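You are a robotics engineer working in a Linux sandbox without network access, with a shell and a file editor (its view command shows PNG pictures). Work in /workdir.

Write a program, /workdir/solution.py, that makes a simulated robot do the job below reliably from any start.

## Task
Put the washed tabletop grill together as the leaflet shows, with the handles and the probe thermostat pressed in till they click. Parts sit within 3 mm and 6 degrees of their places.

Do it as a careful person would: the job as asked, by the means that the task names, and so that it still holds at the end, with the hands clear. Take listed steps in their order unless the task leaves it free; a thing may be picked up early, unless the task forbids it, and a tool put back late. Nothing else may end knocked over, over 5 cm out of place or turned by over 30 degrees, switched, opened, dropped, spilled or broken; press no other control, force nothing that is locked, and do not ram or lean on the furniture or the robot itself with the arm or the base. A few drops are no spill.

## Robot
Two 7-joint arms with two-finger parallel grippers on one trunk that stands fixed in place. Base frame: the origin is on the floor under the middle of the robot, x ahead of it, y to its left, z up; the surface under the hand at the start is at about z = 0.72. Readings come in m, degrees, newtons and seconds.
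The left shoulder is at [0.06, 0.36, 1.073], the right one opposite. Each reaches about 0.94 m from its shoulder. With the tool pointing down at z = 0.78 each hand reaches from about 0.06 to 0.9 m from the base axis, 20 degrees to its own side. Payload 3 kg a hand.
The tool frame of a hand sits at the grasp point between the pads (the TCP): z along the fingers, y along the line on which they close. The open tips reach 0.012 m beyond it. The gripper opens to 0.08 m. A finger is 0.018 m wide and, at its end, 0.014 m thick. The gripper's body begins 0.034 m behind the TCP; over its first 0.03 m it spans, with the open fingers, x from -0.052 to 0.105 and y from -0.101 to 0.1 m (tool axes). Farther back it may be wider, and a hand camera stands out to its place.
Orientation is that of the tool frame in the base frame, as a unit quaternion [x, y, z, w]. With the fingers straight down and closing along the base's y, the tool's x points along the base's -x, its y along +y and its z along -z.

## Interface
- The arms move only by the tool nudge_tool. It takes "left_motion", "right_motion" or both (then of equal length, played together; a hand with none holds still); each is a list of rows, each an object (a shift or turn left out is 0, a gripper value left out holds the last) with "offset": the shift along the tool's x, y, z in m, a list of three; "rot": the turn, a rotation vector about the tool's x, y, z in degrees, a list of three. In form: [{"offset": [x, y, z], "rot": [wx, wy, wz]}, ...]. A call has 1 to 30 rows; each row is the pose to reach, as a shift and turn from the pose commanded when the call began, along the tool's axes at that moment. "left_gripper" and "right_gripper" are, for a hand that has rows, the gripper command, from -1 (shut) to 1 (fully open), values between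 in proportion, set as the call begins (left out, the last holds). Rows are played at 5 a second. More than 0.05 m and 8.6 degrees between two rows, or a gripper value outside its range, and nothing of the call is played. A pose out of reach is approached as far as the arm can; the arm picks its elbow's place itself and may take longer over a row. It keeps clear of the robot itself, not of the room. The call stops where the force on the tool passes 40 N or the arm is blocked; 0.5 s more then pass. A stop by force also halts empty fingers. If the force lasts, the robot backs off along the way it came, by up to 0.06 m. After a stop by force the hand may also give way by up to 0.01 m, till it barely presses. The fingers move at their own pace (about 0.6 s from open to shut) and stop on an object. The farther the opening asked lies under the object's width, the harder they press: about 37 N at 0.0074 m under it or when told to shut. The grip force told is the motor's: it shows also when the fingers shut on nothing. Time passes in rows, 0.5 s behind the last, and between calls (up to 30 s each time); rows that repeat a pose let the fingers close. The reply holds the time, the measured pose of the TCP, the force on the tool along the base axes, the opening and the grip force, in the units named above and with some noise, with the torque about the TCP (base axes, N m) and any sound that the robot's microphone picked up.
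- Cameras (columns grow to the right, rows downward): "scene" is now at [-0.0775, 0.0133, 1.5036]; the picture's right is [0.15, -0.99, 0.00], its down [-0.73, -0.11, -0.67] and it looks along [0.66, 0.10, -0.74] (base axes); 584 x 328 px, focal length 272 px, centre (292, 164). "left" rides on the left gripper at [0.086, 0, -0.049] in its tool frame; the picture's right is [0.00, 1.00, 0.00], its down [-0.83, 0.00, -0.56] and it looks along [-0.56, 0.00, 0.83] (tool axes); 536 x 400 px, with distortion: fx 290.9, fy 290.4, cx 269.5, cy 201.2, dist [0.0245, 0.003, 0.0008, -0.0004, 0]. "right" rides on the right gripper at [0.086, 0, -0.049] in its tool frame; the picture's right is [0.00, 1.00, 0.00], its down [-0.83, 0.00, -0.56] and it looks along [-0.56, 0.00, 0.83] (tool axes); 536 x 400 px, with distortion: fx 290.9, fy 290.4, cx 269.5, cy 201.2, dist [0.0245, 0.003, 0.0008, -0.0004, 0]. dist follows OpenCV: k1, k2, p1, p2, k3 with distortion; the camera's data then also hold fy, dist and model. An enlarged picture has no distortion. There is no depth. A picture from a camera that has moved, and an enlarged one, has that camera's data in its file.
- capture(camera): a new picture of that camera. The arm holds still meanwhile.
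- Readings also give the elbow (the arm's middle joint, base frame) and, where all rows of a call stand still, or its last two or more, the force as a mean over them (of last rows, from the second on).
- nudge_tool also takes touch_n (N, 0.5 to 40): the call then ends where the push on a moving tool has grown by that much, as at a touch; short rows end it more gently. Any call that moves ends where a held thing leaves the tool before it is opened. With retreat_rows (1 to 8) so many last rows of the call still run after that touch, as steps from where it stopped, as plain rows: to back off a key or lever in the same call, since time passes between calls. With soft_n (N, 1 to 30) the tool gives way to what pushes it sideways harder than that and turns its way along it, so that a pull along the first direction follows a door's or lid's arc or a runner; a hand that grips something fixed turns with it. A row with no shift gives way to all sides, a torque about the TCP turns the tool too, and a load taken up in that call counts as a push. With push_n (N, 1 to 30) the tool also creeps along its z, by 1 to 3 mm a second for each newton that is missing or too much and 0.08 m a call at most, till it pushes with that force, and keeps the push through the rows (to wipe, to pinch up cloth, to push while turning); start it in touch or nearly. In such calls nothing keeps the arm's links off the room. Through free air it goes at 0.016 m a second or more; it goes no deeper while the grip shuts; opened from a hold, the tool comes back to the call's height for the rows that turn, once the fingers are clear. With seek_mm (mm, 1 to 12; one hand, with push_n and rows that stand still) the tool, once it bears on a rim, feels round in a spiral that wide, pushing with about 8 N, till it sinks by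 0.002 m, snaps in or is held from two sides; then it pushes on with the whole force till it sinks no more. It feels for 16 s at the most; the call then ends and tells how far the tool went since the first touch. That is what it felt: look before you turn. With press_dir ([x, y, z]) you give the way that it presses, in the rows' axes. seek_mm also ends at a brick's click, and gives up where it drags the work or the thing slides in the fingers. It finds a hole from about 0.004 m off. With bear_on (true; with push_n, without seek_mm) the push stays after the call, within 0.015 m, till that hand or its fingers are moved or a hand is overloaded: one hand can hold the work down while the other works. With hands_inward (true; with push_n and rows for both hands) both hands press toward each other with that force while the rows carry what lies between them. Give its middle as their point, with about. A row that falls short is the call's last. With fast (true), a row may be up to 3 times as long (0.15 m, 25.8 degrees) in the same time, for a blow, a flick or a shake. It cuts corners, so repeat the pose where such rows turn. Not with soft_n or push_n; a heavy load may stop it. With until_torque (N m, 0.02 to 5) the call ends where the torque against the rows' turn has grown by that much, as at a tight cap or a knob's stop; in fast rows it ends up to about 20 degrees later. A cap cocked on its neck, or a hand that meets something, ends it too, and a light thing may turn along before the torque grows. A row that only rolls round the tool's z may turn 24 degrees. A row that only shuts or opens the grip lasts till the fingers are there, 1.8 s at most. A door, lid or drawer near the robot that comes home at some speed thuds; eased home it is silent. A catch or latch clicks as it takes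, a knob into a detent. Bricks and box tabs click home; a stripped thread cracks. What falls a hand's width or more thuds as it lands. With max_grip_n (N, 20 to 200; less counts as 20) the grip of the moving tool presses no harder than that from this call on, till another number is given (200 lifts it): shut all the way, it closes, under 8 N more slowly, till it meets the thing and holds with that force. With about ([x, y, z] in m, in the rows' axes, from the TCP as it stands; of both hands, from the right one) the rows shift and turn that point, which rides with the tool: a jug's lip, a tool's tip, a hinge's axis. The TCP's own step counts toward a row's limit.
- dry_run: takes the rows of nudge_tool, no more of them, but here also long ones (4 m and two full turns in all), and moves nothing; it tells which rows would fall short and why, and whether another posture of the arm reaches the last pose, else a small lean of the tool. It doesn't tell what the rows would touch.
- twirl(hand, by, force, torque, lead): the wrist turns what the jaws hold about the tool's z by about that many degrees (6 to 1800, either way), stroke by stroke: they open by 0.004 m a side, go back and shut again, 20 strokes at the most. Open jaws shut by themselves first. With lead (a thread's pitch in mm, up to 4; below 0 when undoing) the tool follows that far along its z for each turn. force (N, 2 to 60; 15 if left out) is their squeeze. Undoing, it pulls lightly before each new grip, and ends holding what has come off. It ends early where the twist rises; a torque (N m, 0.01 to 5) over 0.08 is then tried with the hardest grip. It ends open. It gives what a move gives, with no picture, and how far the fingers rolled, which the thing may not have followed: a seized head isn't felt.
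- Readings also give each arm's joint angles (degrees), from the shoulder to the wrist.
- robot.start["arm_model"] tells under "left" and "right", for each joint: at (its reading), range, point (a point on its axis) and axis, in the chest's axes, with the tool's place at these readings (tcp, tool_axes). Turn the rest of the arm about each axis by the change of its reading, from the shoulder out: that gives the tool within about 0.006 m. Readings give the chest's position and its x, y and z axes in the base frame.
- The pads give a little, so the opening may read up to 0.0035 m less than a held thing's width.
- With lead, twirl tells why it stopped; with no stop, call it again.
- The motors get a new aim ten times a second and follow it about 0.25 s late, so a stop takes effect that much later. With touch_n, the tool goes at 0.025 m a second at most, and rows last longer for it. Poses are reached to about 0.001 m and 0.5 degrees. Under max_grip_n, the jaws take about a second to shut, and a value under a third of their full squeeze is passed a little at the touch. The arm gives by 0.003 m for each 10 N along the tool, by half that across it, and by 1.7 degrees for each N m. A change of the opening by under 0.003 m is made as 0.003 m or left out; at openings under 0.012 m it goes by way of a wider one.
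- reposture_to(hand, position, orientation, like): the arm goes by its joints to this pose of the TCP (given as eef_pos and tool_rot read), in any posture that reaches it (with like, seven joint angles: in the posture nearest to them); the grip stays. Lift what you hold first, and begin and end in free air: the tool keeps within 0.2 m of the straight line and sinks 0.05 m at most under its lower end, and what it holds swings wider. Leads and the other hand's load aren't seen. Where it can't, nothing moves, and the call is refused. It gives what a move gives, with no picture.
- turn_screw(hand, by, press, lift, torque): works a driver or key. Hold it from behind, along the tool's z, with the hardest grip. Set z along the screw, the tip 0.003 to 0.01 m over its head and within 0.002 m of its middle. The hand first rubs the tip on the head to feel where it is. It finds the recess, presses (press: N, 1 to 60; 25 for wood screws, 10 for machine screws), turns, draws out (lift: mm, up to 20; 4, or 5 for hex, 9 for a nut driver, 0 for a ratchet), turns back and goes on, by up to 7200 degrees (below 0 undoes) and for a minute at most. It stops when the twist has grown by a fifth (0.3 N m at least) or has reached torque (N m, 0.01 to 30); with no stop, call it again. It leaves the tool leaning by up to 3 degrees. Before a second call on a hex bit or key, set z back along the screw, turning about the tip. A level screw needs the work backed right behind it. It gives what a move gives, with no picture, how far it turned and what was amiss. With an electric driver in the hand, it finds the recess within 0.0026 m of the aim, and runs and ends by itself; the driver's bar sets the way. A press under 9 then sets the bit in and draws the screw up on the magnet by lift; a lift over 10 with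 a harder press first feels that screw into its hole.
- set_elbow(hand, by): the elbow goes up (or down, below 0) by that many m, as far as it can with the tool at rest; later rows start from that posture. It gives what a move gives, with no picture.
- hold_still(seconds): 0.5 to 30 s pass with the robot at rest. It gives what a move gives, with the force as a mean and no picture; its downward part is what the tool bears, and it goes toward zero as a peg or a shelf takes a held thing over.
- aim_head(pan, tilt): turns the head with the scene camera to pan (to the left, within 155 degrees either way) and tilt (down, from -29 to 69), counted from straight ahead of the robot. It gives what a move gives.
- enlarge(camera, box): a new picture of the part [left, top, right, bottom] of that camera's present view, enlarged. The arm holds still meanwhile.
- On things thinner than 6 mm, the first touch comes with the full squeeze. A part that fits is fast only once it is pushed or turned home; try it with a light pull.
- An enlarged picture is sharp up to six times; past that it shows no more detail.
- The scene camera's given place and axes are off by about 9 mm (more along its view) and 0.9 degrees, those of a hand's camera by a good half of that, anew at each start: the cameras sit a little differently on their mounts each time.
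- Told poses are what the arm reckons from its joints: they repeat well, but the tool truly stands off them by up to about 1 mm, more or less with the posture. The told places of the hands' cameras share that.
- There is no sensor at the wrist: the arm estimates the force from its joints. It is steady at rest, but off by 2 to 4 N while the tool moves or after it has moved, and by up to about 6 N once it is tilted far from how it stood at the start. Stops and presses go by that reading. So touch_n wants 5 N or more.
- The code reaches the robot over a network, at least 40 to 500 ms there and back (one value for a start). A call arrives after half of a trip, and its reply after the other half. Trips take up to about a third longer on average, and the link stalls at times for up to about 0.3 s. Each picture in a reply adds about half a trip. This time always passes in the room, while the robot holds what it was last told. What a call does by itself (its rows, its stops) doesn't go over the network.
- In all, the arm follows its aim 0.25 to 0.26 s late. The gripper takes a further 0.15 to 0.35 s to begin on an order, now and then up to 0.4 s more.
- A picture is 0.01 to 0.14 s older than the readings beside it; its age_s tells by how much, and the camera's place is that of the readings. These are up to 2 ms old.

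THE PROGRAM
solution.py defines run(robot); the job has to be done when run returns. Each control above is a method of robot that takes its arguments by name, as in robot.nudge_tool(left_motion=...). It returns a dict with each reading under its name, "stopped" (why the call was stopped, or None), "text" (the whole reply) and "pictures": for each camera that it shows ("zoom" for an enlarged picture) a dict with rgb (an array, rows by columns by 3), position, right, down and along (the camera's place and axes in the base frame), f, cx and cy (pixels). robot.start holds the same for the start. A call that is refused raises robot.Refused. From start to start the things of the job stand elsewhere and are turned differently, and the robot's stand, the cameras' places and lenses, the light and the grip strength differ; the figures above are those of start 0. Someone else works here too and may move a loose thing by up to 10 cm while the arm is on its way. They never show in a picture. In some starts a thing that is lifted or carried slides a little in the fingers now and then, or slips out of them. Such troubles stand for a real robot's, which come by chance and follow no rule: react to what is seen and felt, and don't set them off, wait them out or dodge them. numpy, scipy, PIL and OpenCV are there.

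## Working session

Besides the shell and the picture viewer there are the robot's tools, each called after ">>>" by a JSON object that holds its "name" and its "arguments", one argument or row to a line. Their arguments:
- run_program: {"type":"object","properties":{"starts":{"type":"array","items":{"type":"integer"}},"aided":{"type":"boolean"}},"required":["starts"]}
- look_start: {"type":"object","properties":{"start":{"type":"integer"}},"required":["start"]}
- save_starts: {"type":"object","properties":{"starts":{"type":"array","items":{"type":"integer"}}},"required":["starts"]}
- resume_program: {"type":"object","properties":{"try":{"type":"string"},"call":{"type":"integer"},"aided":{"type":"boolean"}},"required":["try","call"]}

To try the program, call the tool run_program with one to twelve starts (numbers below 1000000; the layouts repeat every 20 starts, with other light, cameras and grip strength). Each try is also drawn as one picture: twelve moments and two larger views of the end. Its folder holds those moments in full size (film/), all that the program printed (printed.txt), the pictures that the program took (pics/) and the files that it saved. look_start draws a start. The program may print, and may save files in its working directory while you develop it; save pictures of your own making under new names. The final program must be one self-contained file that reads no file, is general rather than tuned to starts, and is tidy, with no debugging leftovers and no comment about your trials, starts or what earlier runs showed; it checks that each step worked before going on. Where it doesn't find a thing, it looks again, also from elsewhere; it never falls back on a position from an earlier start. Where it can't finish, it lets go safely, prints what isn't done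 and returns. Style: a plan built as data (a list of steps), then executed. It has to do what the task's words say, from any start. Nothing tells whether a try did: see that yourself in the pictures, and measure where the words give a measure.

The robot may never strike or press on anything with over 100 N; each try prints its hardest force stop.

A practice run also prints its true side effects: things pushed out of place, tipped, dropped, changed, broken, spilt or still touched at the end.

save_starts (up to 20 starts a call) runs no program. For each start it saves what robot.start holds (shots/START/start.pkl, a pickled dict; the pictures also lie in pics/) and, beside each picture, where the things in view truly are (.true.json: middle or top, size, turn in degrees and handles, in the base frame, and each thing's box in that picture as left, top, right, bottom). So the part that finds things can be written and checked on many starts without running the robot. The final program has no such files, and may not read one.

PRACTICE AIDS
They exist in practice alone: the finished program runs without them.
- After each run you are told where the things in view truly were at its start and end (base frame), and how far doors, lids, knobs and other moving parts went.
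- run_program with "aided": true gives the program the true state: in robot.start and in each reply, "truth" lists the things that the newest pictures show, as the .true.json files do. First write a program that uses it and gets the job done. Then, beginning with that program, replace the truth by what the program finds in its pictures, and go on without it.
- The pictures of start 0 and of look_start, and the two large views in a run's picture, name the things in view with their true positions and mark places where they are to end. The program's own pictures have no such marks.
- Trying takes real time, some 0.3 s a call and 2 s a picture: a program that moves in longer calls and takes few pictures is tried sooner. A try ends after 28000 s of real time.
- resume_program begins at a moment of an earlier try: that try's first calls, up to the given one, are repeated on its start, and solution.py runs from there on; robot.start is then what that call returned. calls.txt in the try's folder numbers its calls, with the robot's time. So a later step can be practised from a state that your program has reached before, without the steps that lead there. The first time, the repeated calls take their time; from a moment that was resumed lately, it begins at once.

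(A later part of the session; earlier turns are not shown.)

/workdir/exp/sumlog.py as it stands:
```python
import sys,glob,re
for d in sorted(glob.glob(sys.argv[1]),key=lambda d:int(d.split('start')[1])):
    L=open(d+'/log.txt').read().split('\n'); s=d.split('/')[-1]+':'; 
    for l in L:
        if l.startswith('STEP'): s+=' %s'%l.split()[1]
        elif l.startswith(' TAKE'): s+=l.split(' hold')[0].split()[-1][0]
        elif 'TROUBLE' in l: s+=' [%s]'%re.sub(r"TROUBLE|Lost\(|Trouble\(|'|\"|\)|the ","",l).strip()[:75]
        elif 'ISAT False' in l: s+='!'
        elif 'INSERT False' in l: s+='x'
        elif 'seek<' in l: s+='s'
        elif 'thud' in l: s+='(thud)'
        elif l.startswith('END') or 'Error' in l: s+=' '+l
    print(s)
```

>>> {"name": "run_program", "arguments": {
  "starts": [60,70,73,64,62,71,79,61,63,65,67,74]
}}

```text
start 60: the program ran to its end; ended at 887 s after 444 calls; force stops 0; side effects: none; picture: runs/018_start60/film.png
truly, at the start (base frame, m): grill housing middle [0.615, 0.265, 0.751], turned -90.0 degrees; cooking plate middle [0.516, 0.624, 0.739], turned -91.0 degrees; heat reflector middle [0.695, 0.62, 0.735], turned -91.0 degrees; insulator middle [0.482, 0.105, 0.733], turned -153.0 degrees; insulator middle [0.6, 0.007, 0.739], turned -90.0 degrees; insulator middle [0.6, -0.036, 0.739], turned -90.0 degrees; insulator middle [0.6, -0.079, 0.739], turned -90.0 degrees; heating element middle [0.736, -0.035, 0.737], turned -90.0 degrees; grease chute middle [0.6, -0.128, 0.739], turned -90.0 degrees; grease cup middle [0.505, -0.075, 0.739], turned -90.0 degrees; bun warmer middle [0.685, -0.242, 0.733], turned 174.0 degrees; long splash guard middle [0.802, 0.27, 0.759], turned -96.0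 degrees; sloped splash guard middle [0.777, 0.272, 0.759], turned -96.0 degrees; sloped splash guard middle [0.752, 0.274, 0.759], turned -96.0 degrees; carrying handle middle [0.655, 0.018, 0.751], turned 0.0 degrees; carrying handle middle [0.655, -0.092, 0.751], turned 0.0 degrees
truly, at the end (base frame, m): grill housing middle [0.615, 0.265, 0.751], turned -90.0 degrees; cooking plate middle [0.616, 0.265, 0.79], turned -90.0 degrees; heat reflector middle [0.616, 0.266, 0.767], turned -90.0 degrees; insulator middle [0.67, 0.36, 0.773], turned 23.0 degrees; insulator middle [0.561, 0.36, 0.773], turned 101.0 degrees; insulator middle [0.669, 0.17, 0.773], turned -124.0 degrees; insulator middle [0.56, 0.17, 0.773], turned 101.0 degrees; heating element middle [0.616, 0.264, 0.771], turned -91.0 degrees; grease chute middle [0.526, 0.264, 0.771], turned -90.0 degrees; grease cup middle [0.542, 0.265, 0.743], turned -90.0 degrees; bun warmer middle [0.66, 0.263, 0.826], turned -90.0 degrees; long splash guard middle [0.705, 0.266, 0.799], turned -90.0 degrees; sloped splash guard middle [0.62, 0.391, 0.799], turned 0.0 degrees; sloped splash guard middle [0.62, 0.136, 0.799], turned 0.0 degrees; carrying handle middle [0.615, 0.112, 0.782], turned -90.0 degrees; carrying handle middle [0.615, 0.418, 0.782], turned 90.0 degrees

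start 70: the program ran to its end; ended at 2677 s after 842 calls; force stops 0; side effects: none; picture: runs/018_start70/film.png
truly, at the start (base frame, m): grill housing middle [0.665, 0.165, 0.751], turned -90.0 degrees; cooking plate middle [0.595, 0.54, 0.739], turned -90.0 degrees; heat reflector middle [0.774, 0.539, 0.735], turned -90.0 degrees; insulator middle [0.65, -0.05, 0.739], turned -90.0 degrees; insulator middle [0.65, -0.093, 0.739], turned -90.0 degrees; insulator middle [0.665, -0.136, 0.739], turned -14.0 degrees; insulator middle [0.65, -0.179, 0.739], turned -90.0 degrees; heating element middle [0.832, -0.197, 0.734], turned -175.0 degrees; grease chute middle [0.65, -0.228, 0.739], turned -90.0 degrees; grease cup middle [0.533, -0.177, 0.739], turned 132.0 degrees; bun warmer middle [0.698, -0.337, 0.733], turned 156.0 degrees; long splash guard middle [0.861, 0.119, 0.759], turned -90.0 degrees; sloped splash guard middle [0.836, 0.119, 0.759], turned -90.0 degrees; sloped splash guard middle [0.811, 0.119, 0.759], turned -90.0 degrees; carrying handle middle [0.705, -0.082, 0.751], turned 0.0 degrees; carrying handle middle [0.705, -0.192, 0.751], turned 0.0 degrees
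truly, at the end (base frame, m): grill housing middle [0.665, 0.165, 0.751], turned -90.0 degrees; cooking plate middle [0.667, 0.165, 0.79], turned -90.0 degrees; heat reflector middle [0.665, 0.164, 0.767], turned -90.0 degrees; insulator middle [0.72, 0.069, 0.773], turned 123.0 degrees; insulator middle [0.72, 0.259, 0.773], turned -148.0 degrees; insulator middle [0.61, 0.26, 0.773], turned 156.0 degrees; insulator middle [0.61, 0.07, 0.773], turned 109.0 degrees; heating element middle [0.667, 0.164, 0.771], turned -91.0 degrees; grease chute middle [0.575, 0.165, 0.771], turned -90.0 degrees; grease cup middle [0.533, -0.177, 0.739], turned 132.0 degrees; bun warmer middle [0.698, -0.337, 0.733], turned 156.0 degrees; long splash guard middle [0.86, 0.119, 0.759], turned -90.0 degrees; sloped splash guard middle [0.671, 0.293, 0.799], turned 0.0 degrees; sloped splash guard middle [0.79, 0.118, 0.76], turned -90.0 degrees; carrying handle middle [0.665, 0.318, 0.782], turned 90.0 degrees; carrying handle middle [0.665, 0.012, 0.782], turned -90.0 degrees
Stopped, since the sloped splash guard did not come between the fingers as it should. Not put in: sloped splash guard, long splash guard, bun warmer, probe thermostat, grease cup.

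start 73: the program ran to its end; ended at 972 s after 480 calls; force stops 0; side effects: none; picture: runs/018_start73/film.png
truly, at the start (base frame, m): grill housing middle [0.515, 0.215, 0.751], turned -90.0 degrees; cooking plate middle [0.39, 0.621, 0.738], turned 84.0 degrees; heat reflector middle [0.626, 0.54, 0.735], turned -79.0 degrees; insulator middle [0.457, -0.206, 0.739], turned -45.0 degrees; insulator middle [0.515, -0.014, 0.739], turned -145.0 degrees; insulator middle [0.415, -0.196, 0.739], turned 72.0 degrees; insulator middle [0.606, -0.197, 0.739], turned 167.0 degrees; heating element middle [0.636, -0.086, 0.737], turned -90.0 degrees; grease chute middle [0.527, -0.223, 0.739], turned -58.0 degrees; grease cup middle [0.404, -0.125, 0.739], turned -90.0 degrees; bun warmer middle [0.492, -0.323, 0.73], turned -166.0 degrees; long splash guard middle [0.71, 0.233, 0.759], turned -89.0 degrees; sloped splash guard middle [0.685, 0.232, 0.759], turned -89.0 degrees; sloped splash guard middle [0.66, 0.232, 0.759], turned -89.0 degrees; carrying handle middle [0.555, -0.032, 0.751], turned 0.0 degrees; carrying handle middle [0.555, -0.142, 0.751], turned 0.0 degrees
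truly, at the end (base frame, m): grill housing middle [0.515, 0.215, 0.751], turned -90.0 degrees; cooking plate middle [0.517, 0.217, 0.79], turned -89.0 degrees; heat reflector middle [0.515, 0.214, 0.767], turned -90.0 degrees; insulator middle [0.569, 0.31, 0.773], turned -67.0 degrees; heating element middle [0.516, 0.215, 0.771], turned -90.0 degrees; grease chute middle [0.425, 0.215, 0.771], turned -90.0 degrees; grease cup middle [0.442, 0.216, 0.743], turned -90.0 degrees; bun warmer middle [0.558, 0.217, 0.826], turned -90.0 degrees; long splash guard middle [0.605, 0.215, 0.799], turned -90.0 degrees; sloped splash guard middle [0.52, 0.344, 0.799], turned 0.0 degrees; sloped splash guard middle [0.52, 0.088, 0.799], turned 0.0 degrees; carrying handle middle [0.515, 0.368, 0.782], turned 91.0 degrees; carrying handle middle [0.515, 0.062, 0.782], turned -90.0 degrees; probe thermostat middle [0.398, 0.127, 0.748], turned -90.0 degrees; plate drying board middle [0.508, 0.54, 0.723], turned -92.0 degrees

start 64: the program ran to its end; ended at 1074 s after 522 calls; force stops 0; side effects: none; picture: runs/018_start64/film.png
truly, at the start (base frame, m): grill housing middle [0.565, 0.115, 0.751], turned -90.0 degrees; cooking plate middle [0.495, 0.505, 0.739], turned -108.0 degrees; heat reflector middle [0.665, 0.449, 0.735], turned -108.0 degrees; insulator middle [0.545, -0.112, 0.739], turned -87.0 degrees; insulator middle [0.643, -0.066, 0.728], turned -10.0 degrees; insulator middle [0.55, -0.197, 0.739], turned -87.0 degrees; insulator middle [0.552, -0.24, 0.739], turned -87.0 degrees; heating element middle [0.685, -0.189, 0.737], turned -87.0 degrees; grease chute middle [0.555, -0.289, 0.739], turned -87.0 degrees; grease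 cup middle [0.433, -0.249, 0.739], turned 15.0 degrees; bun warmer middle [0.573, -0.342, 0.736], turned 3.0 degrees; long splash guard middle [0.766, 0.077, 0.759], turned -91.0 degrees; sloped splash guard middle [0.741, 0.078, 0.759], turned -91.0 degrees; sloped splash guard middle [0.716, 0.078, 0.759], turned -91.0 degrees; carrying handle middle [0.602, -0.14, 0.751], turned 3.0 degrees; carrying handle middle [0.608, -0.25, 0.751], turned 3.0 degrees
truly, at the end (base frame, m): grill housing middle [0.565, 0.115, 0.751], turned -90.0 degrees; cooking plate middle [0.564, 0.114, 0.79], turned -90.0 degrees; heat reflector middle [0.566, 0.114, 0.767], turned -90.0 degrees; insulator middle [0.51, 0.02, 0.773], turned 173.0 degrees; heating element middle [0.564, 0.114, 0.771], turned -89.0 degrees; grease chute middle [0.477, 0.114, 0.771], turned -89.0 degrees; grease cup middle [0.492, 0.116, 0.743], turned -90.0 degrees; bun warmer middle [0.605, 0.117, 0.826], turned 90.0 degrees; long splash guard middle [0.656, 0.115, 0.799], turned -90.0 degrees; sloped splash guard middle [0.569, 0.242, 0.799], turned 0.0 degrees; sloped splash guard middle [0.569, -0.012, 0.799], turned 0.0 degrees; carrying handle middle [0.565, 0.268, 0.782], turned 90.0 degrees; carrying handle middle [0.565, -0.038, 0.782], turned -90.0 degrees; probe thermostat middle [0.448, 0.027, 0.748], turned -90.0 degrees; plate drying board middle [0.574, 0.479, 0.723], turned -108.0 degrees; fittings drying board middle [0.567, -0.23, 0.729], turned -87.0 degrees

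start 62: the program ran to its end; ended at 1069 s after 570 calls; force stops 0; side effects: none; picture: runs/018_start62/film.png
truly, at the start (base frame, m): grill housing middle [0.665, 0.265, 0.751], turned -90.0 degrees; cooking plate middle [0.589, 0.616, 0.739], turned -84.0 degrees; heat reflector middle [0.767, 0.634, 0.735], turned -84.0 degrees; insulator middle [0.65, 0.05, 0.739], turned -90.0 degrees; insulator middle [0.65, 0.007, 0.739], turned -90.0 degrees; insulator middle [0.594, 0.088, 0.728], turned 3.0 degrees; insulator middle [0.65, -0.079, 0.739], turned -90.0 degrees; heating element middle [0.813, -0.054, 0.737], turned 74.0 degrees; grease chute middle [0.65, -0.128, 0.739], turned -90.0 degrees; grease cup middle [0.554, -0.075, 0.739], turned -90.0 degrees; bun warmer middle [0.68, -0.228, 0.733], turned 173.0 degrees; long splash guard middle [0.855, 0.24, 0.759], turned -96.0 degrees; sloped splash guard middle [0.83, 0.243, 0.759], turned -96.0 degrees; sloped splash guard middle [0.805, 0.245, 0.759], turned -96.0 degrees; carrying handle middle [0.705, 0.018, 0.751], turned 0.0 degrees; carrying handle middle [0.705, -0.092, 0.751], turned 0.0 degrees
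truly, at the end (base frame, m): grill housing middle [0.665, 0.265, 0.751], turned -90.0 degrees; cooking plate middle [0.665, 0.266, 0.79], turned -90.0 degrees; heat reflector middle [0.665, 0.265, 0.767], turned -90.0 degrees; insulator middle [0.719, 0.36, 0.773], turned 95.0 degrees; insulator middle [0.61, 0.17, 0.773], turned -128.0 degrees; heating element middle [0.666, 0.264, 0.771], turned -90.0 degrees; grease chute middle [0.576, 0.265, 0.771], turned -90.0 degrees; grease cup middle [0.592, 0.265, 0.743], turned -90.0 degrees; bun warmer middle [0.709, 0.267, 0.826], turned 90.0 degrees; long splash guard middle [0.755, 0.265, 0.799], turned -90.0 degrees; sloped splash guard middle [0.67, 0.393, 0.799], turned 0.0 degrees; sloped splash guard middle [0.671, 0.138, 0.799], turned 0.0 degrees; carrying handle middle [0.665, 0.418, 0.782], turned 90.0 degrees; carrying handle middle [0.665, 0.112, 0.782], turned -90.0 degrees; probe thermostat middle [0.548, 0.177, 0.748], turned -90.0 degrees; plate drying board middle [0.672, 0.624, 0.723], turned -84.0 degrees

start 71: the program ran to its end; ended at 3367 s after 1099 calls; force stops 0; side effects: none; picture: runs/018_start71/film.png
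truly, at the start (base frame, m): grill housing middle [0.665, 0.115, 0.751], turned -90.0 degrees; cooking plate middle [0.593, 0.535, 0.739], turned -111.0 degrees; heat reflector middle [0.786, 0.436, 0.735], turned -95.0 degrees; insulator middle [0.697, -0.113, 0.739], turned 45.0 degrees; insulator middle [0.746, -0.074, 0.733], turned 20.0 degrees; insulator middle [0.679, -0.195, 0.739], turned -89.0 degrees; insulator middle [0.68, -0.238, 0.739], turned -89.0 degrees; heating element middle [0.815, -0.193, 0.737], turned -89.0 degrees; grease chute middle [0.68, -0.287, 0.739], turned -89.0 degrees; grease cup middle [0.584, -0.235, 0.739], turned -89.0 degrees; bun warmer middle [0.696, -0.341, 0.736], turned 1.0 degrees; long splash guard middle [0.861, 0.061, 0.759], turned -96.0 degrees; sloped splash guard middle [0.836, 0.064, 0.759], turned -96.0 degrees; sloped splash guard middle [0.811, 0.066, 0.759], turned -96.0 degrees; carrying handle middle [0.734, -0.14, 0.751], turned 1.0 degrees; carrying handle middle [0.735, -0.25, 0.751], turned 1.0 degrees
truly, at the end (base frame, m): grill housing middle [0.665, 0.115, 0.751], turned -90.0 degrees; cooking plate middle [0.664, 0.114, 0.79], turned -90.0 degrees; heat reflector middle [0.666, 0.114, 0.767], turned -90.0 degrees; insulator middle [0.72, 0.21, 0.773], turned 76.0 degrees; insulator middle [0.611, 0.02, 0.773], turned 84.0 degrees; heating element middle [0.666, 0.115, 0.771], turned -90.0 degrees; grease cup middle [0.584, -0.235, 0.739], turned -89.0 degrees; bun warmer middle [0.696, -0.341, 0.736], turned 1.0 degrees; long splash guard middle [0.86, 0.061, 0.759], turned -96.0 degrees; sloped splash guard middle [0.671, 0.243, 0.799], turned 0.0 degrees; sloped splash guard middle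 [0.807, 0.062, 0.765], turned -96.0 degrees; carrying handle middle [0.665, -0.038, 0.782], turned -90.0 degrees; carrying handle middle [0.665, 0.268, 0.782], turned -90.0 degrees; probe thermostat middle [0.586, -0.13, 0.743], turned -89.0 degrees; plate drying board middle [0.69, 0.445, 0.723], turned -95.0 degrees
Stopped, since no sloped splash guard is to be found. Not put in: sloped splash guard, long splash guard, bun warmer, probe thermostat, grease cup.

start 79: the program ran to its end; ended at 1885 s after 873 calls; force stops 0; side effects: none; picture: runs/018_start79/film.png
truly, at the start (base frame, m): grill housing middle [0.665, 0.065, 0.751], turned -90.0 degrees; cooking plate middle [0.581, 0.407, 0.739], turned -83.0 degrees; heat reflector middle [0.758, 0.43, 0.735], turned -83.0 degrees; insulator middle [0.661, -0.151, 0.739], turned -85.0 degrees; insulator middle [0.664, -0.194, 0.739], turned -85.0 degrees; insulator middle [0.604, -0.362, 0.739], turned -36.0 degrees; insulator middle [0.671, -0.28, 0.739], turned -85.0 degrees; heating element middle [0.803, -0.225, 0.737], turned -85.0 degrees; grease chute middle [0.676, -0.328, 0.739], turned -85.0 degrees; grease cup middle [0.575, -0.269, 0.739], turned 13.0 degrees; bun warmer middle [0.739, -0.417, 0.73], turned -170.0 degrees; long splash guard middle [0.866, 0.082, 0.759], turned -89.0 degrees; sloped splash guard middle [0.841, 0.082, 0.759], turned -89.0 degrees; sloped splash guard middle [0.816, 0.081, 0.759], turned -89.0 degrees; carrying handle middle [0.718, -0.178, 0.751], turned 5.0 degrees; carrying handle middle [0.727, -0.288, 0.751], turned 5.0 degrees
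truly, at the end (base frame, m): grill housing middle [0.667, 0.064, 0.751], turned -89.0 degrees; cooking plate middle [0.667, 0.065, 0.79], turned -89.0 degrees; heat reflector middle [0.667, 0.063, 0.767], turned -89.0 degrees; heating element middle [0.668, 0.064, 0.771], turned -90.0 degrees; grease chute middle [0.577, 0.064, 0.771], turned -90.0 degrees; grease cup middle [0.59, 0.064, 0.743], turned -90.0 degrees; bun warmer middle [0.709, 0.067, 0.826], turned -89.0 degrees; long splash guard middle [0.757, 0.064, 0.799], turned -89.0 degrees; sloped splash guard middle [0.669, 0.192, 0.799], turned 1.0 degrees; sloped splash guard middle [0.673, -0.063, 0.799], turned 1.0 degrees; carrying handle middle [0.665, 0.217, 0.782], turned 91.0 degrees; carrying handle middle [0.669, -0.089, 0.782], turned 91.0 degrees; probe thermostat middle [0.551, -0.025, 0.748], turned -89.0 degrees; plate drying board middle [0.663, 0.418, 0.723], turned -83.0 degrees; fittings drying board middle [0.686, -0.269, 0.729], turned -85.0 degrees
Stopped, since no grease cup is to be found. Not put in: grease cup.

start 61: the program ran to its end; ended at 2389 s after 846 calls; force stops 0; side effects: none; picture: runs/018_start61/film.png
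truly, at the start (base frame, m): grill housing middle [0.615, 0.165, 0.751], turned -90.0 degrees; cooking plate middle [0.528, 0.498, 0.739], turned -85.0 degrees; heat reflector middle [0.706, 0.515, 0.735], turned -85.0 degrees; insulator middle [0.634, -0.043, 0.739], turned 171.0 degrees; insulator middle [0.614, -0.094, 0.739], turned -85.0 degrees; insulator middle [0.628, -0.151, 0.739], turned -52.0 degrees; insulator middle [0.621, -0.179, 0.739], turned -85.0 degrees; heating element middle [0.753, -0.125, 0.737], turned -85.0 degrees; grease chute middle [0.625, -0.228, 0.739], turned -85.0 degrees; grease cup middle [0.547, -0.171, 0.739], turned -172.0 degrees; bun warmer middle [0.645, -0.281, 0.736], turned 5.0 degrees; long splash guard middle [0.792, 0.138, 0.759], turned -91.0 degrees; sloped splash guard middle [0.767, 0.139, 0.759], turned -91.0 degrees; sloped splash guard middle [0.742, 0.139, 0.759], turned -91.0 degrees; carrying handle middle [0.668, -0.078, 0.751], turned 5.0 degrees; carrying handle middle [0.677, -0.188, 0.751], turned 5.0 degrees
truly, at the end (base frame, m): grill housing middle [0.615, 0.165, 0.751], turned -90.0 degrees; cooking plate middle [0.615, 0.164, 0.79], turned -90.0 degrees; heat reflector middle [0.615, 0.165, 0.767], turned -90.0 degrees; insulator middle [0.669, 0.07, 0.773], turned 69.0 degrees; heating element middle [0.615, 0.164, 0.771], turned -89.0 degrees; grease chute middle [0.527, 0.165, 0.771], turned -91.0 degrees; grease cup middle [0.547, -0.171, 0.739], turned -172.0 degrees; bun warmer middle [0.645, -0.281, 0.736], turned 5.0 degrees; long splash guard middle [0.792, 0.138, 0.759], turned -91.0 degrees; sloped splash guard middle [0.621, 0.293, 0.799], turned 0.0 degrees; sloped splash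 guard middle [0.623, 0.04, 0.808], turned 1.0 degrees; carrying handle middle [0.615, 0.318, 0.782], turned 90.0 degrees; carrying handle middle [0.615, 0.012, 0.782], turned 90.0 degrees; probe thermostat middle [0.52, -0.078, 0.743], turned -85.0 degrees; plate drying board middle [0.611, 0.506, 0.723], turned -85.0 degrees
Stopped, since the sloped splash guard is not where it was. Not put in: sloped splash guard, long splash guard, bun warmer, probe thermostat, grease cup.

start 63: the program ran to its end; ended at 1171 s after 504 calls; force stops 0; side effects: none; picture: runs/018_start63/film.png
truly, at the start (base frame, m): grill housing middle [0.615, 0.115, 0.751], turned -90.0 degrees; cooking plate middle [0.519, 0.454, 0.739], turned -84.0 degrees; heat reflector middle [0.705, 0.498, 0.735], turned 84.0 degrees; insulator middle [0.695, -0.191, 0.739], turned -42.0 degrees; insulator middle [0.553, -0.222, 0.739], turned -91.0 degrees; insulator middle [0.614, -0.104, 0.739], turned 158.0 degrees; insulator middle [0.6, -0.229, 0.739], turned -90.0 degrees; heating element middle [0.791, -0.18, 0.734], turned -96.0 degrees; grease chute middle [0.6, -0.278, 0.739], turned -90.0 degrees; grease cup middle [0.481, -0.237, 0.739], turned -5.0 degrees; bun warmer middle [0.587, -0.401, 0.733], turned -19.0 degrees; long splash guard middle [0.807, 0.081, 0.759], turned -94.0 degrees; sloped splash guard middle [0.782, 0.083, 0.759], turned -94.0 degrees; sloped splash guard middle [0.757, 0.084, 0.759], turned -94.0 degrees; carrying handle middle [0.655, -0.132, 0.751], turned 0.0 degrees; carrying handle middle [0.655, -0.242, 0.751], turned 0.0 degrees
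truly, at the end (base frame, m): grill housing middle [0.615, 0.115, 0.751], turned -90.0 degrees; cooking plate middle [0.616, 0.115, 0.79], turned -90.0 degrees; heat reflector middle [0.615, 0.116, 0.767], turned -90.0 degrees; insulator middle [0.56, 0.21, 0.773], turned -61.0 degrees; insulator middle [0.669, 0.209, 0.773], turned 160.0 degrees; heating element middle [0.616, 0.114, 0.771], turned -90.0 degrees; grease chute middle [0.525, 0.115, 0.771], turned -90.0 degrees; grease cup middle [0.542, 0.114, 0.743], turned -90.0 degrees; bun warmer middle [0.658, 0.113, 0.826], turned -90.0 degrees; long splash guard middle [0.702, 0.116, 0.799], turned -90.0 degrees; sloped splash guard middle [0.619, 0.242, 0.799], turned 0.0 degrees; sloped splash guard middle [0.62, -0.014, 0.799], turned 0.0 degrees; carrying handle middle [0.615, 0.268, 0.782], turned 90.0 degrees; carrying handle middle [0.615, -0.038, 0.782], turned -90.0 degrees; probe thermostat middle [0.498, 0.027, 0.748], turned -90.0 degrees; plate drying board middle [0.602, 0.462, 0.723], turned -84.0 degrees

start 65: the program ran to its end; ended at 1225 s after 593 calls; force stops 0; side effects: none; picture: runs/018_start65/film.png
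truly, at the start (base frame, m): grill housing middle [0.515, 0.065, 0.751], turned -90.0 degrees; cooking plate middle [0.435, 0.406, 0.739], turned -86.0 degrees; heat reflector middle [0.649, 0.468, 0.735], turned -86.0 degrees; insulator middle [0.483, -0.137, 0.739], turned 88.0 degrees; insulator middle [0.512, -0.194, 0.739], turned -172.0 degrees; insulator middle [0.5, -0.236, 0.739], turned -90.0 degrees; insulator middle [0.5, -0.279, 0.739], turned -90.0 degrees; heating element middle [0.68, -0.376, 0.734], turned 92.0 degrees; grease chute middle [0.513, -0.323, 0.739], turned 85.0 degrees; grease cup middle [0.406, -0.282, 0.739], turned -130.0 degrees; bun warmer middle [0.47, -0.439, 0.733], turned 18.0 degrees; long splash guard middle [0.698, 0.068, 0.759], turned -89.0 degrees; sloped splash guard middle [0.673, 0.067, 0.759], turned -89.0 degrees; sloped splash guard middle [0.648, 0.066, 0.759], turned -89.0 degrees; carrying handle middle [0.555, -0.182, 0.751], turned 0.0 degrees; carrying handle middle [0.555, -0.292, 0.751], turned 0.0 degrees
truly, at the end (base frame, m): grill housing middle [0.515, 0.065, 0.751], turned -90.0 degrees; cooking plate middle [0.515, 0.065, 0.79], turned -90.0 degrees; heat reflector middle [0.515, 0.064, 0.767], turned -90.0 degrees; insulator middle [0.571, -0.03, 0.773], turned 122.0 degrees; insulator middle [0.46, 0.16, 0.773], turned -122.0 degrees; heating element middle [0.516, 0.065, 0.771], turned -89.0 degrees; grease chute middle [0.426, 0.066, 0.771], turned 90.0 degrees; grease cup middle [0.442, 0.066, 0.743], turned -90.0 degrees; bun warmer middle [0.558, 0.068, 0.826], turned 90.0 degrees; long splash guard middle [0.606, 0.066, 0.799], turned -90.0 degrees; sloped splash guard middle [0.522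, 0.193, 0.799], turned 0.0 degrees; sloped splash guard middle [0.519, -0.062, 0.799], turned 0.0 degrees; carrying handle middle [0.515, 0.218, 0.782], turned -90.0 degrees; carrying handle middle [0.515, -0.088, 0.782], turned -90.0 degrees; probe thermostat middle [0.398, -0.023, 0.748], turned -90.0 degrees; plate drying board middle [0.518, 0.412, 0.723], turned -86.0 degrees

start 67: the program ran to its end; ended at 1872 s after 866 calls; force stops 1, the hardest at 40 N; side effects: none; picture: runs/018_start67/film.png
truly, at the start (base frame, m): grill housing middle [0.565, 0.165, 0.751], turned -90.0 degrees; cooking plate middle [0.493, 0.541, 0.739], turned -92.0 degrees; heat reflector middle [0.66, 0.564, 0.735], turned -93.0 degrees; insulator middle [0.569, -0.038, 0.739], turned 21.0 degrees; insulator middle [0.538, -0.18, 0.739], turned 22.0 degrees; insulator middle [0.55, -0.136, 0.739], turned -90.0 degrees; insulator middle [0.533, -0.041, 0.739], turned 37.0 degrees; heating element middle [0.686, -0.136, 0.737], turned -90.0 degrees; grease chute middle [0.432, 0.006, 0.733], turned 68.0 degrees; grease cup middle [0.454, -0.175, 0.739], turned -90.0 degrees; bun warmer middle [0.565, -0.282, 0.736], turned 0.0 degrees; long splash guard middle [0.764, 0.161, 0.759], turned -93.0 degrees; sloped splash guard middle [0.739, 0.163, 0.759], turned -93.0 degrees; sloped splash guard middle [0.714, 0.164, 0.759], turned -93.0 degrees; carrying handle middle [0.605, -0.082, 0.751], turned 0.0 degrees; carrying handle middle [0.605, -0.192, 0.751], turned 0.0 degrees
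truly, at the end (base frame, m): grill housing middle [0.565, 0.165, 0.751], turned -90.0 degrees; cooking plate middle [0.564, 0.163, 0.79], turned -90.0 degrees; heat reflector middle [0.564, 0.165, 0.767], turned -90.0 degrees; insulator middle [0.51, 0.07, 0.773], turned 99.0 degrees; insulator middle [0.509, 0.26, 0.773], turned 87.0 degrees; heating element middle [0.565, 0.164, 0.771], turned -89.0 degrees; grease chute middle [0.476, 0.164, 0.771], turned 90.0 degrees; grease cup middle [0.454, -0.175, 0.739], turned -90.0 degrees; bun warmer middle [0.609, 0.165, 0.826], turned 90.0 degrees; long splash guard middle [0.656, 0.166, 0.799], turned -90.0 degrees; sloped splash guard middle [0.57, 0.293, 0.799], turned 0.0 degrees; sloped splash guard middle [0.571, 0.038, 0.799], turned 0.0 degrees; carrying handle middle [0.565, 0.318, 0.782], turned 90.0 degrees; carrying handle middle [0.565, 0.012, 0.782], turned -90.0 degrees; probe thermostat middle [0.522, -0.077, 0.743], turned -91.0 degrees; plate drying board middle [0.576, 0.538, 0.723], turned -92.0 degrees
Stopped, since no probe thermostat is to be found. Not put in: probe thermostat, grease cup.

start 74: the program ran to its end; ended at 1134 s after 610 calls; force stops 0; side effects: none; picture: runs/018_start74/film.png
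truly, at the start (base frame, m): grill housing middle [0.665, 0.115, 0.751], turned -90.0 degrees; cooking plate middle [0.618, 0.492, 0.739], turned -90.0 degrees; heat reflector middle [0.797, 0.492, 0.735], turned -90.0 degrees; insulator middle [0.591, -0.071, 0.733], turned -86.0 degrees; insulator middle [0.65, -0.143, 0.739], turned -90.0 degrees; insulator middle [0.609, -0.308, 0.739], turned -169.0 degrees; insulator middle [0.724, -0.313, 0.739], turned -69.0 degrees; heating element middle [0.786, -0.186, 0.737], turned -90.0 degrees; grease chute middle [0.54, -0.307, 0.739], turned -136.0 degrees; grease cup middle [0.554, -0.225, 0.739], turned -90.0 degrees; bun warmer middle [0.671, -0.379, 0.733], turned -176.0 degrees; long splash guard middle [0.863, 0.122, 0.759], turned -90.0 degrees; sloped splash guard middle [0.838, 0.122, 0.759], turned -90.0 degrees; sloped splash guard middle [0.813, 0.122, 0.759], turned -90.0 degrees; carrying handle middle [0.705, -0.132, 0.751], turned 0.0 degrees; carrying handle middle [0.705, -0.242, 0.751], turned 0.0 degrees
truly, at the end (base frame, m): grill housing middle [0.665, 0.115, 0.751], turned -90.0 degrees; cooking plate middle [0.669, 0.116, 0.79], turned -90.0 degrees; heat reflector middle [0.665, 0.114, 0.767], turned -90.0 degrees; insulator middle [0.72, 0.21, 0.773], turned -68.0 degrees; insulator middle [0.61, 0.21, 0.773], turned 78.0 degrees; heating element middle [0.666, 0.115, 0.771], turned -90.0 degrees; grease chute middle [0.577, 0.115, 0.771], turned -90.0 degrees; grease cup middle [0.592, 0.116, 0.743], turned -90.0 degrees; bun warmer middle [0.709, 0.114, 0.826], turned 90.0 degrees; long splash guard middle [0.755, 0.115, 0.799], turned -90.0 degrees; sloped splash guard middle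 [0.671, 0.242, 0.799], turned 0.0 degrees; sloped splash guard middle [0.67, -0.014, 0.799], turned 0.0 degrees; carrying handle middle [0.665, 0.268, 0.782], turned -90.0 degrees; carrying handle middle [0.665, -0.038, 0.782], turned -90.0 degrees; probe thermostat middle [0.548, 0.027, 0.748], turned -90.0 degrees; plate drying board middle [0.701, 0.492, 0.723], turned -90.0 degrees
```

```bash
cd /workdir; python3 exp/sumlog.py 'runs/018_*' | cut -c1-700
```

```text
018_start60: 0l 1l 2l 3l 4l 5r 6r 7l 8l 9r 10l 11l 12l 13l 14r 15r END t 887 real 1660 calls 444
018_start61: 0r 1l 2l 3l 4l 5r 6r 7l 8l 9r 10l 11lxxxxxxxxxxx [sloped splash guard does not go into its place call 390]l!!rxxxxxxxxxxx [sloped splash guard does not go into its place call 521]r [sloped splash guard is not where it was call 575]r [sloped splash guard is not where it was call 622]r [sloped splash guard is not where it was call 633] [(choose sloped splash guard cannot be brought to its place by either hand c]l [sloped splash guard is not where it was call 647]r [sloped splash guard did not come between fingers as it should call 663]r [sloped splash guard is not where it was call 711]r [sloped splash guard is not where it was call 747]r [sloped splash guard did not come between 
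018_start62: 0l 1l 2l 3l 4l 5rrl 6rr 7l 8l 9r 10l 11l 12l!!l 13l 14r [probe thermostat is not where it was call 489]r 15r END t 1068 real 2046 calls 570
018_start63: 0r 1l 2l 3r 4r 5r 6r 7l 8l 9r 10l 11l [sloped splash guard slipped out of fingers call 318]l 12l!!lx 13r 14l 15r END t 1171 real 2159 calls 504
018_start64: 0r 1l 2l 3r 4r 5llr 6r 7l 8l 9r 10l 11l 12l 13r [bun warmer is not free to be grasped call 406]r! 14l [probe thermostat is not where it was call 450]l 15r END t 1074 real 2056 calls 522
018_start65: 0r 1l 2l 3l 4r 5r 6r 7l 8r 9r 10r!!r 11r 12r!!r! 13r 14lx 15l!r END t 1225 real 2326 calls 593
018_start67: 0r [grease chute is not where it was call 41]l 1l 2l 3r 4l 5r 6r 7l 8l 9r 10l 11lx! 12l!!l!!l 13r 14r [probe thermostat slipped out of fingers call 470]r [probe thermostat is not where it was call 483] [(choose probe thermostat cannot be brought to its place by either hand call] [(choose probe thermostat cannot be brought to its place by either hand call] [(choose probe thermostat cannot be brought to its place by either hand call] [(choose probe thermostat cannot be brought to its place by either hand call] [(choose probe thermostat cannot be brought to its place by either hand call] [(choose probe thermostat cannot be brought to its place by either hand call] [(choose probe th
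018_start70: 0r 1l 2l 3l 4l 5r 6r 7l [cooking plate slipped out of fingers call 220]l 8l 9r 10l 11l [sloped splash guard slipped out of fingers call 346]l [sloped splash guard did not come between fingers as it should call 385]l [sloped splash guard is not where it was call 396] [(choose sloped splash guard cannot be brought to its place by either hand c]l [sloped splash guard did not come between fingers as it should call 475] [(choose sloped splash guard cannot be brought to its place by either hand c]l [sloped splash guard did not come between fingers as it should call 516]r [sloped splash guard is not where it was call 551]r [sloped splash guard did not come between fingers as it should 
018_start71: 0r 1l 2l 3r 4r 5r 6r 7l 8rl 9r 10l 11lxxxxxxxxxxx [sloped splash guard does not go into its place call 411]l [sloped splash guard did not come between fingers as it should call 432]l [sloped splash guard did not come between fingers as it should call 471] [(choose sloped splash guard cannot be brought to its place by either hand c]r [sloped splash guard is not where it was call 551]r [sloped splash guard is not where it was call 629] [(choose no sloped splash guard is to be found call 793] [(choose no sloped splash guard is to be found call 948] [(choose no sloped splash guard is to be found call 1098] END t 3367 real 5695 calls 1099
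018_start73: 0r 1l 2l 3r 4l 5l 6r 7l 8l 9r 10l 11l 12l 13r 14rxxxs 15r! END t 972 real 1900 calls 480
018_start74: 0r 1l 2l 3r 4l 5r 6r 7l 8l 9r 10l!!l 11l 12l!!l!!l 13r 14rxxxs 15l!r END t 1134 real 2175 calls 610
018_start79: 0r 1l 2l 3r 4r 5r 6r 7l!!l 8r [carrying handle slipped out of fingers call 270]r [carrying handle slipped out of fingers call 287]rl 9r [carrying handle is not free to be grasped call 354]rsr 10l 11l 12l!!l 13r 14l 15r!!r [grease cup is not where it was call 632] [(choose no grease cup is to be found call 723] [(choose no grease cup is to be found call 798] [(choose no grease cup is to be found call 872] END t 1884 real 3147 calls 873
```

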